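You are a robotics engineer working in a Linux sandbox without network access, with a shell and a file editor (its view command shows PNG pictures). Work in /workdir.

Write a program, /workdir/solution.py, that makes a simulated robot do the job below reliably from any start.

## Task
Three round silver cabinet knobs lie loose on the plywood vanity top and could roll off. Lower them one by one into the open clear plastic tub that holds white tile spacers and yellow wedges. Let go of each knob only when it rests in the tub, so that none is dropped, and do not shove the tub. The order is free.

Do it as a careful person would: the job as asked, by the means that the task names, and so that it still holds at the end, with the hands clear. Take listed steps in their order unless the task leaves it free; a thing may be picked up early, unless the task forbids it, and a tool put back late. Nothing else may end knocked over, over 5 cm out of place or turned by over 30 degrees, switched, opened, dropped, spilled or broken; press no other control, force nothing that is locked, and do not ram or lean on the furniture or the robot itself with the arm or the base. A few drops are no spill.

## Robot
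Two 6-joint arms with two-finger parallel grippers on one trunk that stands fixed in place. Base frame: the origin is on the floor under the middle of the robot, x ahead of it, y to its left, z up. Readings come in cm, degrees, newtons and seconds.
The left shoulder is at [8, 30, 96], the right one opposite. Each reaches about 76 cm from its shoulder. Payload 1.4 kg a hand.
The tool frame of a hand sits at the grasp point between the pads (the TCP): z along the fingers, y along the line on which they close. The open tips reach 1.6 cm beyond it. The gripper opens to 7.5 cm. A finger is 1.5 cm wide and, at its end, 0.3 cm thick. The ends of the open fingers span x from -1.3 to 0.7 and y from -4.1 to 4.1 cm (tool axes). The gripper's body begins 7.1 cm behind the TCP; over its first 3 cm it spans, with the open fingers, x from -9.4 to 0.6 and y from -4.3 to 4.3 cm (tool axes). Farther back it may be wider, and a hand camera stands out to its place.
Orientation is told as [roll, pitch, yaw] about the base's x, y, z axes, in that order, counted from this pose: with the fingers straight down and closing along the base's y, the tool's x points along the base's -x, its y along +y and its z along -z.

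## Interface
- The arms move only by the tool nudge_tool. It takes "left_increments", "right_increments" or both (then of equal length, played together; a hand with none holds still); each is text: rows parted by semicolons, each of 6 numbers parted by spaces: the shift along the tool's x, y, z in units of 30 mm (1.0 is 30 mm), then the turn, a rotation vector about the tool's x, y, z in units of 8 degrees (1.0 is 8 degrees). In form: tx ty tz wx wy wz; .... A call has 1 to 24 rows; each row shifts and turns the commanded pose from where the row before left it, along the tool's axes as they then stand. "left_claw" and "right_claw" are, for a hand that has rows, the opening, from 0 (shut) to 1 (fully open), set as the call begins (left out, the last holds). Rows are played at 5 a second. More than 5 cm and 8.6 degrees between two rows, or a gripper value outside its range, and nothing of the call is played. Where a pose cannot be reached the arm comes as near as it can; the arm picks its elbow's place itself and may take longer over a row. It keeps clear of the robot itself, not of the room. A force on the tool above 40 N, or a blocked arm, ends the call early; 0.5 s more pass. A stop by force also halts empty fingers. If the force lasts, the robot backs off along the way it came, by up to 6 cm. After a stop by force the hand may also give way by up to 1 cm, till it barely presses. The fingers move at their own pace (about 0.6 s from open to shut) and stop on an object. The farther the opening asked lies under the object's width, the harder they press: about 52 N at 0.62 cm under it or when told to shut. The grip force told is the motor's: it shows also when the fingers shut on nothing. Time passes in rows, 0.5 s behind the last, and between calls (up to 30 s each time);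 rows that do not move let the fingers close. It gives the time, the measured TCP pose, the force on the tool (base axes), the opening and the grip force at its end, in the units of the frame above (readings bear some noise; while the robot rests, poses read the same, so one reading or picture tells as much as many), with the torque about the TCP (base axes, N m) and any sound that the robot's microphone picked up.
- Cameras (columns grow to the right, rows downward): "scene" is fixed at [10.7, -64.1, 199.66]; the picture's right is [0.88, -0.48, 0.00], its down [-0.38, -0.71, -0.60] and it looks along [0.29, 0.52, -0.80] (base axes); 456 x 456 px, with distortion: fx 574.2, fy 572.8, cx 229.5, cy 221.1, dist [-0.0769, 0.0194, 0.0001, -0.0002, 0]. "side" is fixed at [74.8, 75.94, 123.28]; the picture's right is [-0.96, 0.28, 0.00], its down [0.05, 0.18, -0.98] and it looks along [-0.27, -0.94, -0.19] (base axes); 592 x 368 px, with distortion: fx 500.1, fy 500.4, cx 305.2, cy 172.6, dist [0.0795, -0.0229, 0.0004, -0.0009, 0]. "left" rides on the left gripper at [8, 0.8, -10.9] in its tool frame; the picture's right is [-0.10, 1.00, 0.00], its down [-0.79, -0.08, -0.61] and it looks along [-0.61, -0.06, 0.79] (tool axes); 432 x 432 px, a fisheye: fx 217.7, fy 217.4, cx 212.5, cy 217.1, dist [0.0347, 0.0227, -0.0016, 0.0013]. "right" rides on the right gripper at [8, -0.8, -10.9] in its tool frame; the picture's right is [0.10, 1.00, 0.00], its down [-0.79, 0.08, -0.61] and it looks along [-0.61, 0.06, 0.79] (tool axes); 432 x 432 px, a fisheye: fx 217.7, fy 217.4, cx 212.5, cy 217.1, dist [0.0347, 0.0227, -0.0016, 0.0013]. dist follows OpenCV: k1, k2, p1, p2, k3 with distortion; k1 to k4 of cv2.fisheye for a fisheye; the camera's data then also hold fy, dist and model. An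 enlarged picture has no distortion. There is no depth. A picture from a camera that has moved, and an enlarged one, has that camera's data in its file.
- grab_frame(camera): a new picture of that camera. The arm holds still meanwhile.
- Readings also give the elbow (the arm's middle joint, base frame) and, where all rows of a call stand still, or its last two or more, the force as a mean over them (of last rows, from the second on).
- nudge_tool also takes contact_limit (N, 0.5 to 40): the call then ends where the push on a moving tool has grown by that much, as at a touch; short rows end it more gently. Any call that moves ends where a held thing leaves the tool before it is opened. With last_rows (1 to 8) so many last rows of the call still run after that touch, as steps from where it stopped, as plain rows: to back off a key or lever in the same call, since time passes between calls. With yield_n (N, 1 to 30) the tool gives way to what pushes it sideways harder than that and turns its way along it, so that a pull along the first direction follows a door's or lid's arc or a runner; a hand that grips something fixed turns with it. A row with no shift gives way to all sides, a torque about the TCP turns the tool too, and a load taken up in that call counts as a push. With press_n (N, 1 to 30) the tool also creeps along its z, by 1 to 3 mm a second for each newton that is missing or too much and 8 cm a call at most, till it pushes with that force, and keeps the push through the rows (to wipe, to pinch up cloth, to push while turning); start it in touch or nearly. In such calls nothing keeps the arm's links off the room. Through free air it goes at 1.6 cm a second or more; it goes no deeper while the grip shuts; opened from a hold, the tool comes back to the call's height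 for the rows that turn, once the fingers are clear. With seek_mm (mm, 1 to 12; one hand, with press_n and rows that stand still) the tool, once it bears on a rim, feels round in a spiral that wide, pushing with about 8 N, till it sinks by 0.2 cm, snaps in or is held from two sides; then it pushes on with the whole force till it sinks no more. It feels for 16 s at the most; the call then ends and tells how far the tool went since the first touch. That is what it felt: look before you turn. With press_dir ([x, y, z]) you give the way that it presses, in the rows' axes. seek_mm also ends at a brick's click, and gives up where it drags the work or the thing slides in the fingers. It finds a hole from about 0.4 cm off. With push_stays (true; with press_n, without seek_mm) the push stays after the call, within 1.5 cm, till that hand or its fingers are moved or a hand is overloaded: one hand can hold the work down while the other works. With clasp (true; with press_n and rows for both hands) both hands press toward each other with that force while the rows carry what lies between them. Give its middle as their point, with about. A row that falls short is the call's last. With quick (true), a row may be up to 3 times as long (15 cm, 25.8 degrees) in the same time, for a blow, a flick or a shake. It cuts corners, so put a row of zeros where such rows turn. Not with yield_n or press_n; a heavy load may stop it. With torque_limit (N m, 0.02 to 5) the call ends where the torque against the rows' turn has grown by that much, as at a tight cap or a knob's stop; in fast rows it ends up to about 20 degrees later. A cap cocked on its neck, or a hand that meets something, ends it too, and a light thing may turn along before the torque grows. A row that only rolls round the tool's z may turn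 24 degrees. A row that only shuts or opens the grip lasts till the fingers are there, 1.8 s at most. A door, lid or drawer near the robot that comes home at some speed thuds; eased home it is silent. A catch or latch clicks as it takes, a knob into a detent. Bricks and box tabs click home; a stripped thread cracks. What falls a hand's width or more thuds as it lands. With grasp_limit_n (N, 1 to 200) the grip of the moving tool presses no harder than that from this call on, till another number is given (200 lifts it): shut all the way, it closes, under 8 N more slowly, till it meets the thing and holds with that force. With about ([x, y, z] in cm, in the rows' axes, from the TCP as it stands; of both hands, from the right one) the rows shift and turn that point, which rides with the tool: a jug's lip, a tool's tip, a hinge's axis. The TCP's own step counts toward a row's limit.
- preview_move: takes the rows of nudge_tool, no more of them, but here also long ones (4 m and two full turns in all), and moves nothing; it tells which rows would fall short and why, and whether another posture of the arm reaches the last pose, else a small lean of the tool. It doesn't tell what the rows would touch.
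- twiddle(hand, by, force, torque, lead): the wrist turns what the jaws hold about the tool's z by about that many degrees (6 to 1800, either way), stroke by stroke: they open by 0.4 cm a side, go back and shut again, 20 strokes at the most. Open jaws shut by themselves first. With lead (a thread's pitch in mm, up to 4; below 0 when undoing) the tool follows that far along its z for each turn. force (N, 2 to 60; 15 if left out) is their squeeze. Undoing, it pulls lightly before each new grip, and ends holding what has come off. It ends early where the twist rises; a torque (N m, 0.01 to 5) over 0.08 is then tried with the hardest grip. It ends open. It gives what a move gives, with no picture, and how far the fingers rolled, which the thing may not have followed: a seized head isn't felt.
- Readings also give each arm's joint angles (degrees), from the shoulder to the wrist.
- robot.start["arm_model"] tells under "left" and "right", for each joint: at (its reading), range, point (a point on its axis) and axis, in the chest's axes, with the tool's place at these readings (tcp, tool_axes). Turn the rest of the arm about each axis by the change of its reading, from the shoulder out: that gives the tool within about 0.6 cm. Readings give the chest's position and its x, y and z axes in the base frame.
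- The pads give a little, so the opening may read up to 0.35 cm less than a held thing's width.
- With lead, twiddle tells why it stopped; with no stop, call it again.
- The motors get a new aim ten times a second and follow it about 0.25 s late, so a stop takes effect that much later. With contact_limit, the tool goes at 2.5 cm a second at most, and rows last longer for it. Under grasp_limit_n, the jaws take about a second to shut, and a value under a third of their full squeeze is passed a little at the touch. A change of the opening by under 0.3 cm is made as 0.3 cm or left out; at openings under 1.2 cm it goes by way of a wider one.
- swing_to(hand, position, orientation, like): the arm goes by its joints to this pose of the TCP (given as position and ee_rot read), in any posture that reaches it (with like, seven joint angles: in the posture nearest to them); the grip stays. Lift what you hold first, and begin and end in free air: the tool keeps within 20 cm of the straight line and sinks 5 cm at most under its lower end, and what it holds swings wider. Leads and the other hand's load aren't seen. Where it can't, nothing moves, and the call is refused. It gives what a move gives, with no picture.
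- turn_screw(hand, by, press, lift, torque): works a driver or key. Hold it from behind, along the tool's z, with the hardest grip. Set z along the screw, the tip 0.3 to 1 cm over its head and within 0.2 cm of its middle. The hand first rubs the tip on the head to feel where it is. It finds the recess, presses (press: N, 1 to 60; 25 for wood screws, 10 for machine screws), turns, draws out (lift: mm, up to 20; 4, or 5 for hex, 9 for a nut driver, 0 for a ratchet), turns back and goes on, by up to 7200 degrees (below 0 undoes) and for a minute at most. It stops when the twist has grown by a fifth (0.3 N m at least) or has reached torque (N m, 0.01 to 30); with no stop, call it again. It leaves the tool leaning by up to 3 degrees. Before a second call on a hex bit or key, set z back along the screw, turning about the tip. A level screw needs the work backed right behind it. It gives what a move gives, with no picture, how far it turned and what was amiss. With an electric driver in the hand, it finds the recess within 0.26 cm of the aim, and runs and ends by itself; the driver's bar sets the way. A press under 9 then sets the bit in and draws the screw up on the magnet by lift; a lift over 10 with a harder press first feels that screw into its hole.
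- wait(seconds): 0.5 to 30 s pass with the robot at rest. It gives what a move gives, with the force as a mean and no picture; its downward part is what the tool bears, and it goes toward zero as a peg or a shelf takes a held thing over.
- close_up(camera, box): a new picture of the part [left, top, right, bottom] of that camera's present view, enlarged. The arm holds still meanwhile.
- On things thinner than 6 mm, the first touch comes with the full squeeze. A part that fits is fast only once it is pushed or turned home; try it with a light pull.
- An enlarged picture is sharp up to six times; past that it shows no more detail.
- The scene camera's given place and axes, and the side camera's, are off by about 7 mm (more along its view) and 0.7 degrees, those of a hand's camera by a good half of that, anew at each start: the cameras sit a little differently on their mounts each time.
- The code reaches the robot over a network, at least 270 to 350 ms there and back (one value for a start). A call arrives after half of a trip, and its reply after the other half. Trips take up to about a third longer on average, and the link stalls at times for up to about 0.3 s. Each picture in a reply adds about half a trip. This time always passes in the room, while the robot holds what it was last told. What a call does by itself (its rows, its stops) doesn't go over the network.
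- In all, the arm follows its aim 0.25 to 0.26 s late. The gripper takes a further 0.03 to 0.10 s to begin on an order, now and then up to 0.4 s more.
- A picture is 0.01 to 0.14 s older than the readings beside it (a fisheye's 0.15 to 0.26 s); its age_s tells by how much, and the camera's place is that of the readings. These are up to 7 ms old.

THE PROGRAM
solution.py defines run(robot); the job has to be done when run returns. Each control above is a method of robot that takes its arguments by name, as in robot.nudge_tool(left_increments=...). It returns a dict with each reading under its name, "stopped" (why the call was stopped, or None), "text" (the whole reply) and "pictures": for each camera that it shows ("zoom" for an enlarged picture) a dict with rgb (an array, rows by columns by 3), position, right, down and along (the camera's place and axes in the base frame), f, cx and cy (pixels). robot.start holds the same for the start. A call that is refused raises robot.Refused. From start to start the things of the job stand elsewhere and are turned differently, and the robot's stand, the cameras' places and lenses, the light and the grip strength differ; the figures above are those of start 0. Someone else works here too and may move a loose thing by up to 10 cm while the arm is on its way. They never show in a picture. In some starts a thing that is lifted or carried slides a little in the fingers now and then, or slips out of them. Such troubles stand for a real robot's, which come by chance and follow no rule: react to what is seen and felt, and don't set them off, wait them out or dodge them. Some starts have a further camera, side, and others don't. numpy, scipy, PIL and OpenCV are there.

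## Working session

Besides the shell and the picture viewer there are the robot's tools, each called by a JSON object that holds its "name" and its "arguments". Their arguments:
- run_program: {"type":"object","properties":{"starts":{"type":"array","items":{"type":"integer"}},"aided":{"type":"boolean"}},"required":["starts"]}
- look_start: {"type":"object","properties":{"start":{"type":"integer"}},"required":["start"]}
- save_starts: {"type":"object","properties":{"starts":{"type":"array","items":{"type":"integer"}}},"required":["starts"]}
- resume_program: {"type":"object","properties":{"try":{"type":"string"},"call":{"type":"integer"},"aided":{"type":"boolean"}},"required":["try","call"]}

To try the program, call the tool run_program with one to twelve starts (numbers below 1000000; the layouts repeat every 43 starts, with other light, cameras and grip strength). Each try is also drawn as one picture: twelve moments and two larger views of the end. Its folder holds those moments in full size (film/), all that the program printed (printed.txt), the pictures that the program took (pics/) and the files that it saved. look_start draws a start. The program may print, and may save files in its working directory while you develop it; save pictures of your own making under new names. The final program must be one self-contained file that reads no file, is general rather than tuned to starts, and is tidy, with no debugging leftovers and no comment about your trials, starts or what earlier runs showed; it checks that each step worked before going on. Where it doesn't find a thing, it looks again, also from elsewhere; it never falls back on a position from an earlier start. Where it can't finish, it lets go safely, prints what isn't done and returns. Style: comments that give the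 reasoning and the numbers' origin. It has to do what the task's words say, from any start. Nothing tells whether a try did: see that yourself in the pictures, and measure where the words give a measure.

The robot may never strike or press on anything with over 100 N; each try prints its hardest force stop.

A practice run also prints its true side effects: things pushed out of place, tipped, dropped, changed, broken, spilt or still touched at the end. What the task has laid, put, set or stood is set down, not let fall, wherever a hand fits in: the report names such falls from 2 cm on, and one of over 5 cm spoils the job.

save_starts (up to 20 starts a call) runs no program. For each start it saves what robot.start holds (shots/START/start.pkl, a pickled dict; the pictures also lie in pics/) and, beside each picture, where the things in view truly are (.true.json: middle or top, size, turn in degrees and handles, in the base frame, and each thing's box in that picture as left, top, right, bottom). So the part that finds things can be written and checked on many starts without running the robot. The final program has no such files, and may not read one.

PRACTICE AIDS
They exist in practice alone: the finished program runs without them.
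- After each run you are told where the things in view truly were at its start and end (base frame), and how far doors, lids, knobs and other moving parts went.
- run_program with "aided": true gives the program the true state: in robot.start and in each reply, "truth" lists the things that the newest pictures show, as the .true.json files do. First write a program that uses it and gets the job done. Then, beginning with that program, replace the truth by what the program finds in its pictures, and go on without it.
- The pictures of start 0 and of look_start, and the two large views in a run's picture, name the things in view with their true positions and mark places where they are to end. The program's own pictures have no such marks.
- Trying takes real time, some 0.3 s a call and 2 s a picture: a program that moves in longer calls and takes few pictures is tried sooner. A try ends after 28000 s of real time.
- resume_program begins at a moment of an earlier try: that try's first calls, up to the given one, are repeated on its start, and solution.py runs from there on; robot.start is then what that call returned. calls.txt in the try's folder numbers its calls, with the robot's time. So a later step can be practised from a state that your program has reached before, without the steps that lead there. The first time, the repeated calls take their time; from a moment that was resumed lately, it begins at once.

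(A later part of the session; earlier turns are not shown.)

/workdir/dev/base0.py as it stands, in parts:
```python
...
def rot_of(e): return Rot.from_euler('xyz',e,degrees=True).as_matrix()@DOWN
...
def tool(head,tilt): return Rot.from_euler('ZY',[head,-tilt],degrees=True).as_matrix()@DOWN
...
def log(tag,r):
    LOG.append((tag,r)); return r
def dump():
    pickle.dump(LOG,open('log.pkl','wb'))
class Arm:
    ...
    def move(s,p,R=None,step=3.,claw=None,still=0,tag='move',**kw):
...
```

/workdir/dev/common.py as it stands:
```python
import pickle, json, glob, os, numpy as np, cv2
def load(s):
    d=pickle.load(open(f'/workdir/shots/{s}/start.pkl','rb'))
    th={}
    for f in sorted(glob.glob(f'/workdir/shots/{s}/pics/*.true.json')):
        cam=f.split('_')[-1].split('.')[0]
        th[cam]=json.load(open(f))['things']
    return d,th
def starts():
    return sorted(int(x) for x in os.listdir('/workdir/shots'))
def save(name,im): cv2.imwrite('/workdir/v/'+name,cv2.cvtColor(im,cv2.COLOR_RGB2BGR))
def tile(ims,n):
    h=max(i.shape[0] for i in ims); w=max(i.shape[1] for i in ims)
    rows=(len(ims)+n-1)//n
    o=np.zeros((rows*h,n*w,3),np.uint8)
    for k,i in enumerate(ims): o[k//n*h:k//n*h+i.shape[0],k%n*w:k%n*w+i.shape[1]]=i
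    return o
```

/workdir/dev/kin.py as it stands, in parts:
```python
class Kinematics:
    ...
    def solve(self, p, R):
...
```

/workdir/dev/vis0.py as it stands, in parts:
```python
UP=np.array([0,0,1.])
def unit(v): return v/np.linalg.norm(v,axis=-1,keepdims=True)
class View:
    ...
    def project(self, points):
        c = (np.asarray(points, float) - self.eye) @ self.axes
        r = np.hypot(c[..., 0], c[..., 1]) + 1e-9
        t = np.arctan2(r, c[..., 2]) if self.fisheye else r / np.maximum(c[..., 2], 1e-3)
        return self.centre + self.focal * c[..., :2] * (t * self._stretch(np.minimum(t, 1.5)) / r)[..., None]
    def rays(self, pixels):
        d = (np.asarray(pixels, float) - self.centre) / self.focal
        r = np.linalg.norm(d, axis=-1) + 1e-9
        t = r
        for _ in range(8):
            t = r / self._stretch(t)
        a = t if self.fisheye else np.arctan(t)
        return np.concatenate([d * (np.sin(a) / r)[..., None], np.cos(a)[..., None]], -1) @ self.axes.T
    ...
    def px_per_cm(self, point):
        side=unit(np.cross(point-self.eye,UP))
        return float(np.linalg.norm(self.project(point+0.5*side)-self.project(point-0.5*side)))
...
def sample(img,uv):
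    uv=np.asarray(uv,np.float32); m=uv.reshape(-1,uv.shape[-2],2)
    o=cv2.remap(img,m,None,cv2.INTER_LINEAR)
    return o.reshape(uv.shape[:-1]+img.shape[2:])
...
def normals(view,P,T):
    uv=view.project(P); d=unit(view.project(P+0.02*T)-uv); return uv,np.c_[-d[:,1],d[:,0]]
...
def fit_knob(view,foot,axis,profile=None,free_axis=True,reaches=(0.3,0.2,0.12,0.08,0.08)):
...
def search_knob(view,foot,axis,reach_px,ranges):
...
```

View /workdir/v/a.png

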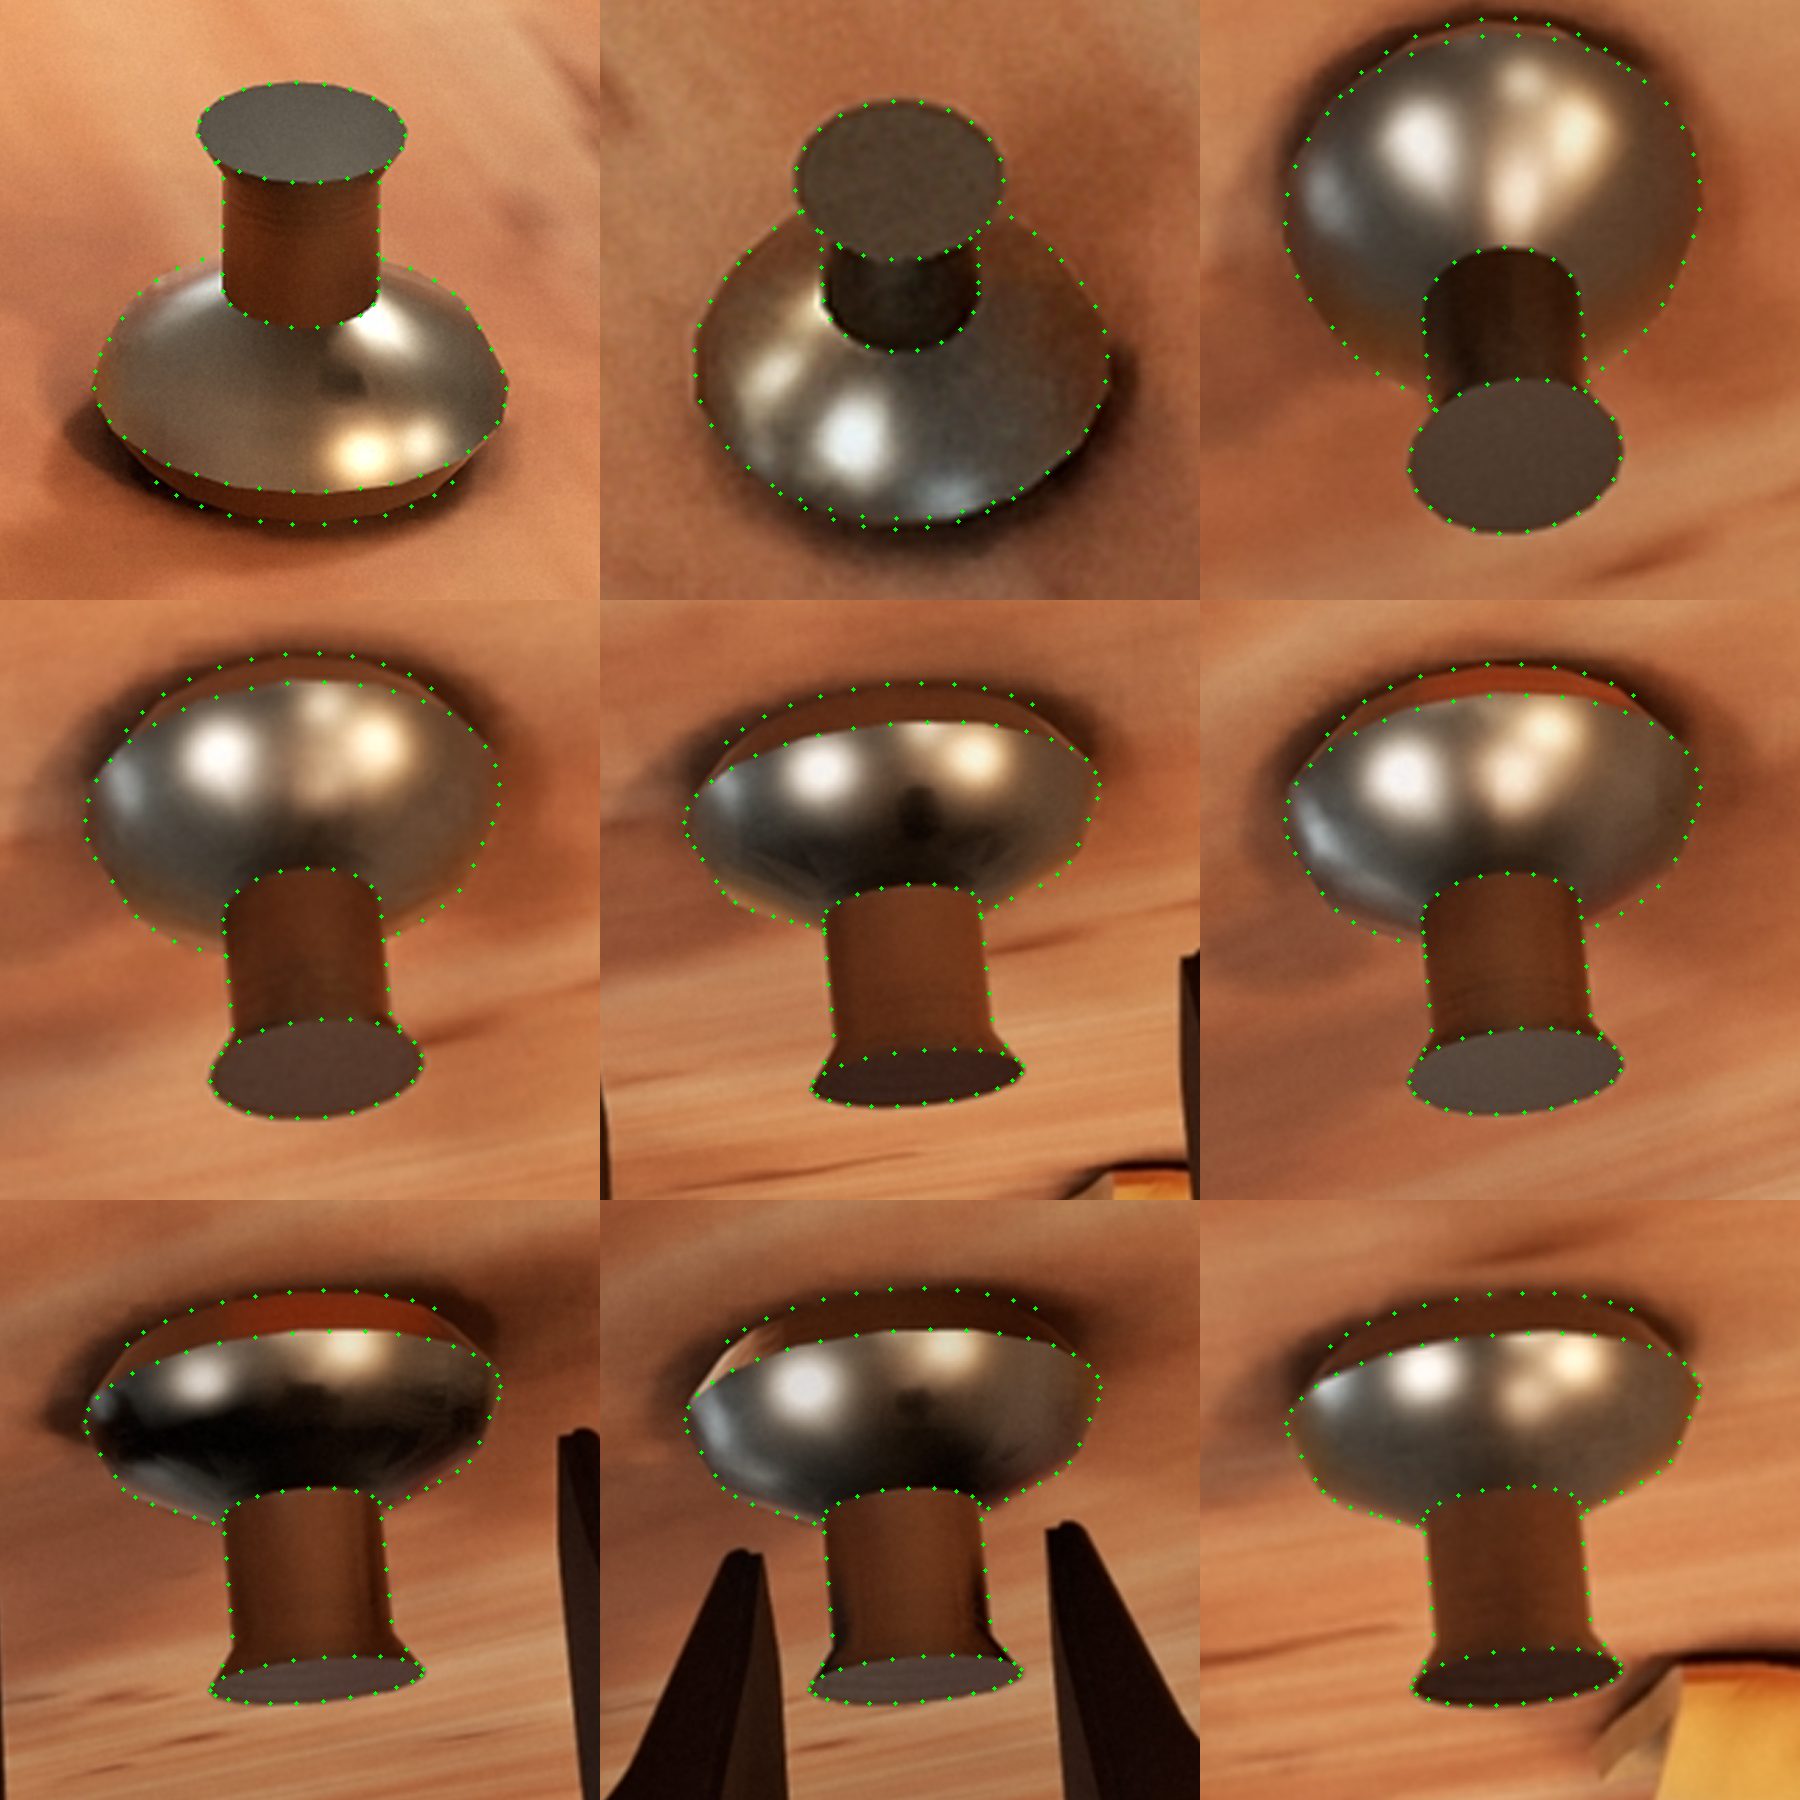

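```bash
cd /workdir/dev; cat > vis1.py <<'E'
def finger_edges(opening):
    pts=[];tan=[]
    for s in (1,-1):
        y=s*opening/2
        for a,b,n in [((-0.42,y,1.6),(-2.2,y,-0.4),10),((0.7,y+s*TH[0],1.6),(0.86,y+s*TH[1],-0.4),10),((0.7,y+s*0.08,1.6),(0.7,y+s*0.26,1.6),6)]:
            a=np.array(a);b=np.array(b); t=(np.arange(n)+.5)/n
            pts.append(a+np.outer(t,b-a)); tan.append(np.tile(unit(b-a),(n,1)))
    inside=np.vstack([np.tile([0.5,s*(opening/2+0.2),0.6],(26,1)) for s in (1,-1)])
    return np.vstack(pts),np.vstack(tan),inside
TH=[0.33,0.75]
def fit_fingers(view,p,R,opening):
    P,T,I=finger_edges(opening); P=p+P@R.T; T=T@R.T; I=p+I@R.T
    s=view.px_per_cm(p); lum=np.log(view.rgb.astype(np.float32).max(2)+12)
    def grad(sig):
        g=cv2.GaussianBlur(lum,(0,0),sig); return np.dstack([cv2.Sobel(g,-1,1,0),cv2.Sobel(g,-1,0,1)])*sig/8
    def nrm(Q):
        uv,n=normals(view,Q,T); return uv,n*np.sign(((uv-view.project(I+Q-P))*n).sum(1))[:,None]
    g=grad(max(1,0.06*s)); best=(-1,)
    o=np.arange(-1.2*s,1.2*s,0.06*s); O=np.stack(np.meshgrid(o,o),-1).reshape(-1,2); mid=P.mean(0)
    for k in np.arange(0.9,1.11,0.02):
        m=view.eye+(mid-view.eye)*k; uv,n=nrm(P+m-mid); e=np.maximum((sample(g,uv[None]+O[:,None])*n).sum(-1),0)
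        sc=(e/(e+0.15)).mean(1); i=sc.argmax()
        if sc[i]>best[0]: best=(sc[i],view.eye+view.rays(view.project(m)+O[i])*np.linalg.norm(m-view.eye)-mid)
    sh=best[1]; g=grad(max(0.7,0.02*s))
    for reach in (0.15,0.1,0.08):
        uv,n=nrm(P+sh); Rr=max(1.5,reach*s); off=np.linspace(-Rr,Rr,25)
        e=np.maximum((sample(g,uv[:,None]+off[None,:,None]*n[:,None])*n[:,None]).sum(-1),0)**4+1e-12; d=(e*off).sum(1)/e.sum(1)
        J=np.array([((view.project(P+sh+1e-3*m)-uv)*n).sum(1)/1e-3 for m in np.eye(3)]).T; x=np.zeros(3)
        for it in range(4):
            w=1/(1+((d-J@x)/(0.4*Rr))**2); x=np.linalg.solve(J.T@(J*w[:,None]),J.T@(w*d))
        sh=sh+x
    return R.T@sh,best[0],(d-J@x)/s,view.project(P+sh)
E
cat > m3.py <<'E'
exec(open('base0.py').read()); exec(open('vis0.py').read()); exec(open('vis1.py').read())
from common import *
ims=[]
for run in ['003_start0','004_start0']:
    last={}
    for t,r in pickle.load(open(f'../runs/{run}/log.pkl','rb')):
        last={**last,**r}
        if t=='knob hand':
            v=View(r['pictures']['zoom']); p=np.array(last['left_position']); R=rot_of(last['left_ee_rot']); w=last['left_gripper_width']
            if w<1 or v.project(p)[1]>420: continue
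            sh,sc,res,uv=fit_fingers(v,p,R,w); print(w,sh,round(sc,2),R.T@(v.eye-p)); print('     ',res[:26]); print('     ',res[26:])
            im=cv2.resize((255*(v.rgb/255.)**.6).astype(np.uint8),None,fx=2,fy=2,interpolation=cv2.INTER_CUBIC)
            for u in uv*2+.5: cv2.circle(im,(int(round(u[0])),int(round(u[1]))),1,(0,255,0),-1)
            ims.append(im[300:])
save('a.png',tile(ims,2))
S=[]
for s in starts():
    d,th=load(s)
    for side in ['left','right']:
        v=View(d['pictures'][side]); sh,sc,res,uv=fit_fingers(v,np.array(d[side+'_position']),rot_of(d[side+'_ee_rot']),7.5); print(s,side,sh,round(sc,2),res.std().round(3)); S.append(sh)
print(np.mean(S,0),np.std(S,0))
E
python3 m3.py
```

```text
7.5 [-0.35  0.22  0.02] 0.6 [  7.99   0.84 -10.89]
      [-0.01 -0.01 -0.01 -0.01 -0.01 -0.01 -0.01 -0.02 -0.01 -0.04 -0.   -0.03 -0.04 -0.04 -0.05 -0.06 -0.06 -0.06 -0.06 -0.06  0.09  0.1   0.1   0.1   0.1   0.1 ]
      [-0.01 -0.01 -0.   -0.   -0.   -0.   -0.01 -0.02 -0.03 -0.04  0.01 -0.   -0.02 -0.03 -0.04 -0.04 -0.06 -0.06 -0.06 -0.06  0.09  0.1   0.1   0.1   0.1   0.1 ]
4.5 [-0.4   0.22  0.35] 0.67 [  8.     0.87 -10.85]
      [-0.06 -0.06  0.04 -0.06 -0.07 -0.07 -0.07 -0.07 -0.08 -0.08  0.01  0.   -0.01 -0.03 -0.04 -0.05 -0.06 -0.07 -0.07 -0.07 -0.   -0.    0.01  0.02  0.03  0.04]
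      [-0.01 -0.01 -0.01 -0.01 -0.01 -0.01 -0.01 -0.02 -0.03 -0.04 -0.03 -0.05 -0.06 -0.07 -0.08 -0.09 -0.09 -0.09 -0.08  0.04  0.    0.01  0.03  0.03  0.03  0.03]
4.5 [-0.33  0.25  0.24] 0.61 [  8.01   0.86 -10.88]
      [-0.01 -0.01 -0.01 -0.01 -0.   -0.   -0.01 -0.01 -0.02  0.01 -0.04 -0.06 -0.07 -0.08 -0.08 -0.09 -0.01  0.02  0.    0.05 -0.    0.01  0.02  0.03  0.03  0.02]
      [-0.03 -0.03 -0.03 -0.04 -0.04 -0.04 -0.04 -0.04  0.    0.   -0.01 -0.03 -0.04 -0.05 -0.07 -0.08 -0.08 -0.08 -0.08 -0.08 -0.01 -0.    0.01  0.03  0.03  0.03]
4.5 [-0.32  0.23  0.23] 0.68 [  8.01   0.86 -10.85]
      [-0.02 -0.02 -0.02 -0.01 -0.02 -0.02 -0.02 -0.03 -0.04 -0.05 -0.03 -0.04 -0.05 -0.06 -0.07 -0.08 -0.08 -0.09 -0.09 -0.09  0.01  0.02  0.03  0.05  0.05  0.04]
      [-0.02 -0.01 -0.02 -0.01 -0.02 -0.01 -0.02 -0.02 -0.03 -0.04 -0.02 -0.04 -0.05 -0.06 -0.07 -0.08 -0.08 -0.09 -0.09 -0.08  0.01  0.02  0.04  0.04  0.04  0.04]
4.5 [-0.36  0.23  0.22] 0.66 [  8.01   0.84 -10.92]
      [-0.02 -0.02 -0.02 -0.02 -0.02 -0.02 -0.01 -0.02 -0.04 -0.04 -0.03 -0.04 -0.05 -0.06 -0.07 -0.08 -0.08 -0.09 -0.09 -0.09  0.01  0.01  0.03  0.04  0.04  0.04]
      [-0.03 -0.03 -0.03 -0.04 -0.04 -0.04 -0.03 -0.04  0.    0.   -0.01 -0.02 -0.03 -0.05 -0.06 -0.07 -0.08 -0.08 -0.08 -0.08  0.01  0.01  0.03  0.04  0.04  0.04]
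4.5 [-0.27  0.19  0.21] 0.68 [  8.03   0.81 -10.88]
      [-0.02 -0.02 -0.02 -0.02 -0.02 -0.02 -0.02 -0.03 -0.03 -0.04 -0.03 -0.04 -0.06 -0.07 -0.08 -0.08 -0.09 -0.09 -0.09 -0.09  0.01  0.02  0.03  0.04  0.04  0.04]
      [-0.01 -0.01 -0.01 -0.02 -0.01 -0.01 -0.02 -0.02 -0.03 -0.04 -0.03 -0.04 -0.06 -0.07 -0.08 -0.08 -0.09 -0.09 -0.09 -0.09  0.01  0.02  0.04  0.04  0.04  0.04]
2.19 [-0.59  0.06  0.6 ] 0.7 [  8.01   0.72 -10.91]
      [-0.05 -0.05 -0.05 -0.04 -0.04 -0.04 -0.04 -0.04 -0.06 -0.06 -0.   -0.01 -0.02 -0.03 -0.04 -0.05 -0.06 -0.07 -0.07 -0.07 -0.    0.    0.01  0.02  0.03  0.03]
      [-0.03 -0.03 -0.03 -0.03 -0.03 -0.03 -0.03 -0.03 -0.04 -0.05 -0.01 -0.02 -0.03 -0.04 -0.06 -0.07 -0.07 -0.08 -0.08 -0.08  0.01  0.01  0.03  0.04  0.04  0.04]
0 left [-0.29  0.2   0.03] 0.65 0.04
0 right [ 0.18 -0.17 -0.9 ] 0.62 0.043
1 left [ 0.14 -0.18 -0.58] 0.65 0.043
1 right [-0.25 -0.11  0.32] 0.65 0.042
2 left [-0.74 -0.08  0.09] 0.64 0.039
2 right [-0.71 -0.13  0.14] 0.6 0.038
3 left [-1.26 -0.29  1.31] 0.54 0.04
3 right [-0.88 -0.21  0.48] 0.63 0.035
4 left [-0.17  0.45  0.02] 0.61 0.044
4 right [-0.17  0.09  0.24] 0.68 0.036
5 left [-0.42 -0.11  0.43] 0.65 0.044
5 right [ 0.91 -0.58 -0.86] 0.65 0.05
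6 left [-0.05 -0.08 -0.01] 0.68 0.04
6 right [-0.11 -0.18 -0.19] 0.65 0.051
7 left [-0.22  0.11  0.39] 0.67 0.042
7 right [-0.68  0.02 -0.04] 0.61 0.042
8 left [ 0.08  0.47 -0.14] 0.67 0.044
8 right [0.24 0.29 0.02] 0.65 0.044
9 left [-0.15  0.11 -0.05] 0.62 0.039
9 right [ 0.2  -0.16 -0.28] 0.65 0.039
10 left [-0.37 -0.34  0.01] 0.57 0.042
10 right [-0.47 -0.14  0.17] 0.59 0.04
11 left [-0.04 -0.53 -0.41] 0.63 0.043
11 right [-0.66  0.61  0.63] 0.66 0.04
12 left [ 0.15 -0.01 -0.07] 0.64 0.04
12 right [-0.69  0.05  0.19] 0.64 0.038
13 left [-0.04 -0.24 -0.28] 0.65 0.044
13 right [-0.55 -0.11 -0.13] 0.67 0.042
14 left [-0.21 -0.31 -0.57] 0.64 0.04
14 right [-0.78  0.28  0.44] 0.66 0.037
15 left [ 0.24 -0.3   0.03] 0.67 0.047
15 right [ 0.5  -0.39 -0.87] 0.65 0.039
16 left [-0.58  0.21  0.09] 0.66 0.04
16 right [ 0.25  0.15 -0.79] 0.62 0.041
17 left [-0.07  0.02 -0.18] 0.64 0.048
17 right [-0.06 -0.01 -0.63] 0.64 0.045
18 left [-0.56 -0.14  0.01] 0.64 0.04
18 right [-0.15  0.26 -0.26] 0.63 0.047
19 left [-0.19 -0.21 -0.25] 0.65 0.047
19 right [ 0.08  0.2  -0.28] 0.62 0.043
[-0.21 -0.04 -0.07] [0.41 0.26 0.44]
```

View /workdir/v/a.png

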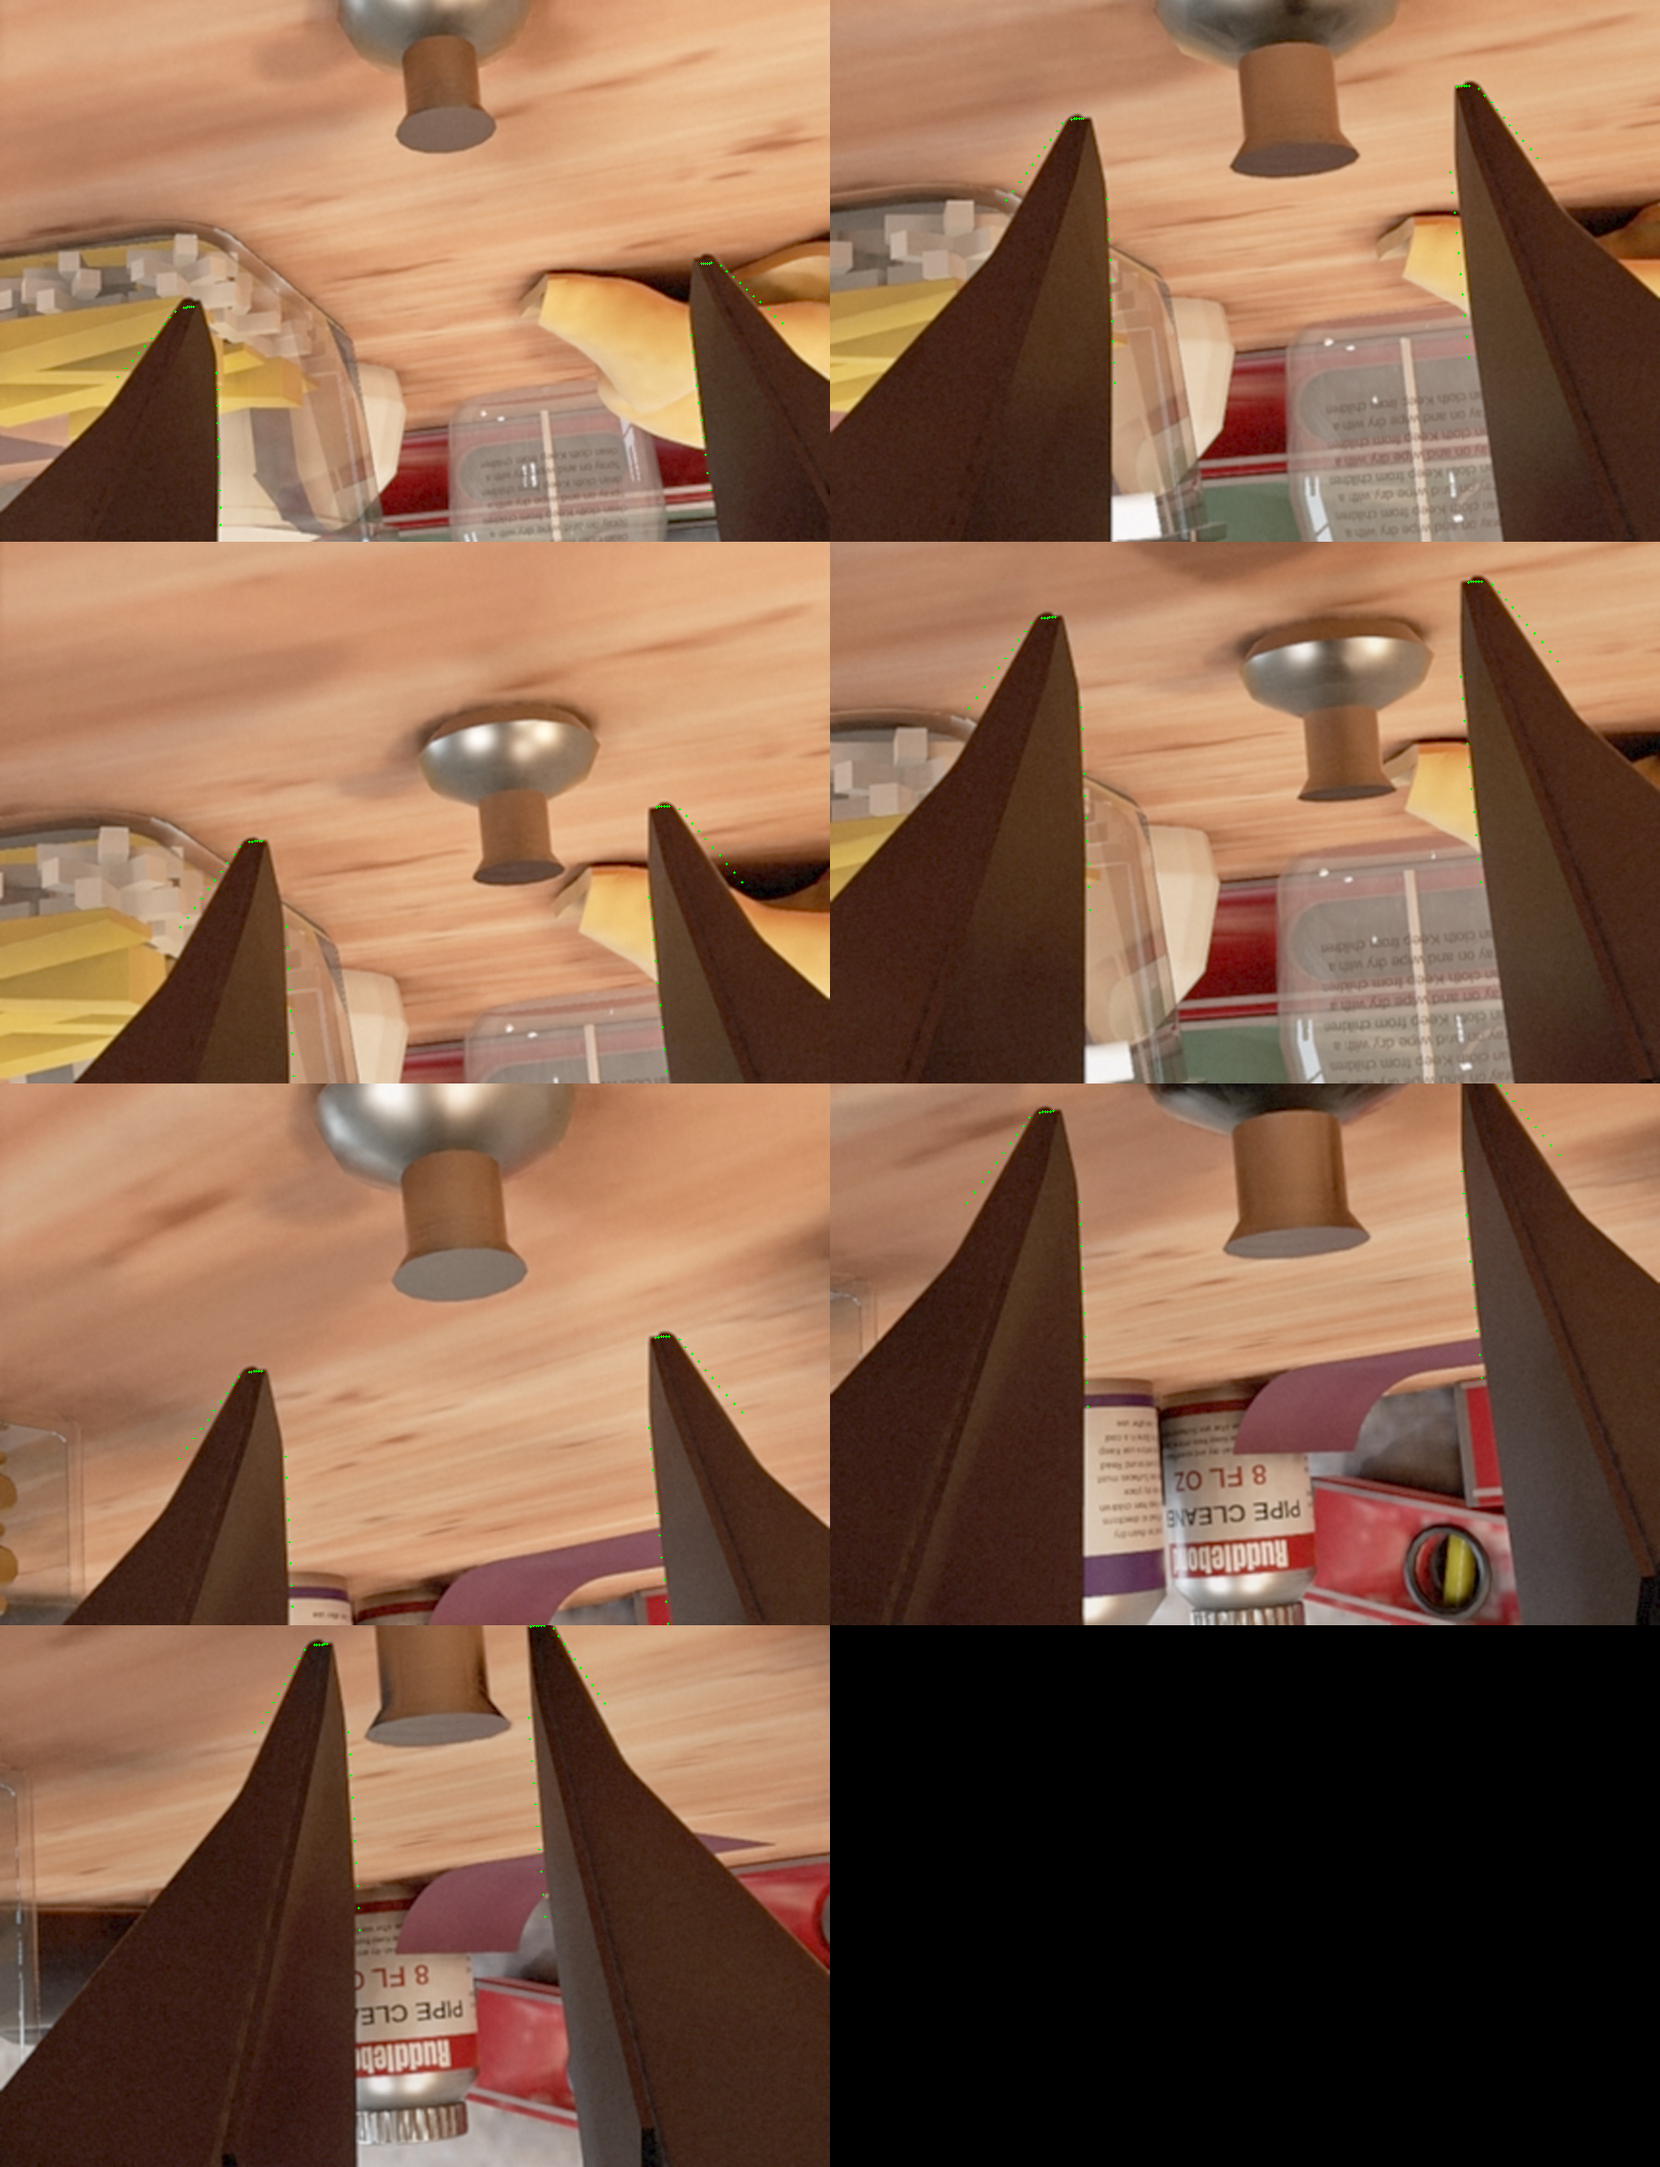

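```bash
cd /workdir/dev; python3 - <<'E'
s=open('vis1.py').read()
s=s.replace("((-0.42,y,1.6),(-2.2,y,-0.4),10)","((-0.42,y+s*TH[2],1.6),(-1.8,y+s*TH[3],0.05),10)").replace("TH=[0.33,0.75]","TH=[0.3,0.6,0,0.01]").replace("(0.7,y+s*0.08,1.6),(0.7,y+s*0.26,1.6),6","(0.7,y+s*0.12,1.6),(0.7,y+s*0.23,1.6),6")
open('vis1.py','w').write(s)
E
cat > m4.py <<'E'
exec(open('base0.py').read()); exec(open('vis0.py').read()); exec(open('vis1.py').read())
from common import *
D=[]
for run in ['003_start0','004_start0']:
    last={}
    for t,r in pickle.load(open(f'../runs/{run}/log.pkl','rb')):
        last={**last,**r}
        if t=='knob hand':
            v=View(r['pictures']['zoom']); p=np.array(last['left_position']); R=rot_of(last['left_ee_rot']); w=last['left_gripper_width']
            if w<1 or v.project(p)[1]>420: continue
            D.append((v,p,R,w))
for th in [[0.3,0.6,0,0.01],[0.32,0.6,0.01,0.01],[0.33,0.62,0.02,0.02],[0.35,0.64,0.04,0.04]]:
    TH[:]=th; print(th); RR=[]
    for v,p,R,w in D:
        sh,sc,res,uv=fit_fingers(v,p,R,w); print(w,sh,round(sc,2),res.std().round(3)); RR+=[res[:26],res[26:]]
    print((np.median(RR,0)*100).round(1))
E
python3 m4.py
```

```text
[0.3, 0.6, 0, 0.01]
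7.5 [-0.32  0.22  0.16] 0.72 0.026
4.5 [-0.34  0.26  0.27] 0.74 0.017
4.5 [-0.32  0.23  0.25] 0.71 0.02
4.5 [-0.33  0.23  0.28] 0.75 0.02
4.5 [-0.32  0.22  0.2 ] 0.75 0.017
4.5 [-0.28  0.19  0.27] 0.75 0.017
2.19 [-0.42  0.08  0.37] 0.77 0.012
[-2.3 -2.1 -2.  -1.9 -1.8 -1.8 -1.7 -1.7 -1.6 -1.9 -0.5 -0.7 -1.  -1.4 -1.8 -2.2 -2.6 -3.4 -3.7 -4.3 -0.1  0.9  1.7  2.1  2.3  2.2]
[0.32, 0.6, 0.01, 0.01]
7.5 [-0.34  0.22  0.18] 0.72 0.026
4.5 [-0.37  0.25  0.32] 0.74 0.018
4.5 [-0.36  0.23  0.29] 0.71 0.019
4.5 [-0.35  0.22  0.33] 0.75 0.02
4.5 [-0.35  0.22  0.24] 0.75 0.017
4.5 [-0.31  0.19  0.31] 0.75 0.017
2.19 [-0.47  0.07  0.45] 0.77 0.012
[-2.1 -2.  -2.  -2.  -2.  -2.1 -2.  -2.2 -2.1 -2.5 -1.  -1.1 -1.3 -1.5 -1.7 -2.  -2.2 -2.7 -2.9 -3.4 -0.1  0.8  1.8  2.4  2.7  2.7]
[0.33, 0.62, 0.02, 0.02]
7.5 [-0.36  0.22  0.21] 0.71 0.028
4.5 [-0.4   0.25  0.37] 0.73 0.019
4.5 [-0.39  0.22  0.34] 0.71 0.02
4.5 [-0.39  0.22  0.38] 0.75 0.021
4.5 [-0.39  0.22  0.3 ] 0.75 0.018
4.5 [-0.34  0.18  0.36] 0.76 0.019
2.19 [-0.54  0.07  0.56] 0.77 0.013
[-2.  -1.9 -1.9 -1.9 -1.9 -2.  -2.  -2.  -2.  -2.4 -0.7 -0.9 -1.2 -1.5 -1.7 -2.1 -2.5 -3.  -3.3 -3.8 -0.   0.7  1.7  2.6  3.   3.1]
[0.35, 0.64, 0.04, 0.04]
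7.5 [-0.41  0.21  0.27] 0.71 0.026
4.5 [-0.47  0.25  0.46] 0.74 0.019
4.5 [-0.46  0.22  0.44] 0.71 0.019
4.5 [-0.45  0.22  0.47] 0.75 0.02
4.5 [-0.45  0.21  0.39] 0.75 0.017
4.5 [-0.41  0.18  0.46] 0.76 0.017
2.19 [-0.66  0.06  0.74] 0.78 0.012
[-1.7 -1.7 -1.6 -1.5 -1.6 -1.7 -1.6 -1.7 -1.7 -2.1 -0.5 -0.7 -0.9 -1.2 -1.5 -1.9 -2.2 -2.7 -3.  -3.5  0.1  0.5  1.1  2.2  3.   3.5]
```

```bash
cd /workdir/dev; sed -i 's/^TH=.*/TH=[0.3,0.57,0,0]/' vis1.py; cat > e4.py <<'E'
def run(robot):
    try: run2(robot)
    finally: dump()
CORNER=np.array([0.7,0,1.6])
def zoomv(robot,cam,v,P,half,tag):
    u,w=v.project(P); W,H=v.size
    u=np.clip(u,half,W-half); w=np.clip(w,half,H-half)
    r=robot.close_up(camera=cam,box=[int(u-half),int(w-half),int(u+half),int(w+half)]); log(tag,r); return View(r['pictures']['zoom']),r
def tr(r):
    return [(t['name'][:5],t['centre'],t['tilt']) for t in r['truth'] if 'knob' in t['name'] or 'tub' in t['name']]
def settle(L,p,n=3,tol=0.12):
    for i in range(n):
        if np.linalg.norm(np.array(p)-L.p)<tol: break
        L.move(L.cp+0.8*(np.array(p)-L.p),tag='corr')
def handview(L,st):
    v=View(st['pictures'][L.side]); p0=np.array(st[L.side+'_position']); R0=rot_of(st[L.side+'_ee_rot'])
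    v.eye=L.p+L.R@(R0.T@(v.eye-p0)-L.shift); v.axes=L.R@R0.T@v.axes; return v
def look(robot,L,st,K,half=55):
    v,r=zoomv(robot,L.side,handview(L,st),K+UP*1.2,half,'knob hand'); v.eye=v.eye-L.R@L.shift
    sc,f=search_knob(v,K,UP,2.5*v.px_per_cm(K),[0.88,0.94,1,1.06,1.12]); f,a,q,res,w=fit_knob(v,f,UP)
    ax=np.cross(a,UP); E=Rot.from_rotvec(ax).as_matrix(); tip=L.p+L.R@CORNER
    rel=E@(tip-f); fw=unit(L.R[:,2]*[1,1,0])
    print('   LOOK sc %.2f q %.2f'%(sc,q),'foot',f,'axis',np.degrees(a[:2]),'tip fwd %.2f lat %.2f h %.2f'%(rel@fw,rel@np.cross(UP,fw),rel[2]),tr(r))
    return f,rel
def run2(robot):
    st=robot.start; log('start',st); P=st['pictures']
    L=Arm(robot,'left'); L.shift=np.zeros(3)
    v,r=zoomv(robot,'left',handview(L,st),L.p+L.R@[0,0,0.5],78,'fingers')
    L.shift,sc,_,_=fit_fingers(v,L.p,L.R,7.5); print('shift',L.shift,sc)
    ks=[np.array(t['centre'])-[0,0,1.2] for t in st['truth'] if 'knob' in t['name']]
    K=min(ks,key=lambda k:np.hypot(k[0]-6,k[1]-30)); rad=np.hypot(K[0]-6,K[1]-30); head=np.degrees(np.arctan2(K[1]-30,K[0]-6))
    tilt=20 if rad<45 else 40
    T=tool(head,tilt); fw=unit(T[:,2]*[1,1,0]); print(K,head,tilt)
    L.move(L.cp+[0,0,11])
    L.move(K+[0,0,7]-T@CORNER,T,claw=0.65)
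    L.move(K+[0,0,4]-T@CORNER,T)
    r=log('hand',robot.grab_frame(camera='left'))
    K=min([np.array(t['centre'])-[0,0,1.2] for t in r['truth'] if 'knob' in t['name']],key=lambda k:np.linalg.norm(k-K))
    L.move(K+[0,0,3.5]-T@CORNER,T)
    for h,f0 in [(1.7,0),(0.9,0),(0.1,0)]:
        for it in range(2):
            K,rel=look(robot,L,st,K); d=UP*h+f0*fw-rel
            if np.linalg.norm(d)<0.15: break
            G=L.p+d; L.move(L.cp+d,step=1); settle(L,G,2)
        L.move(L.cp,claw=0,still=1,grasp_limit_n=12)
        K,rel=look(robot,L,st,K)
        r=L.move(L.cp+[0,0,2.0],step=0.7)
        if r['stopped']: L.cp=L.p.copy(); L.cR=L.R.copy(); look(robot,L,st,K)
        else:
            r=L.move(L.cp,still=8); look(robot,L,st,K+[0,0,1.5])
            if r['stopped']: L.cp=L.p.copy(); L.cR=L.R.copy()
            else: L.move(L.cp-[0,0,2.0],step=0.7)
        L.move(L.cp,claw=0.65)
E
cat base0.py vis0.py vis1.py e4.py > ../solution.py
```

```text
(no output)
```

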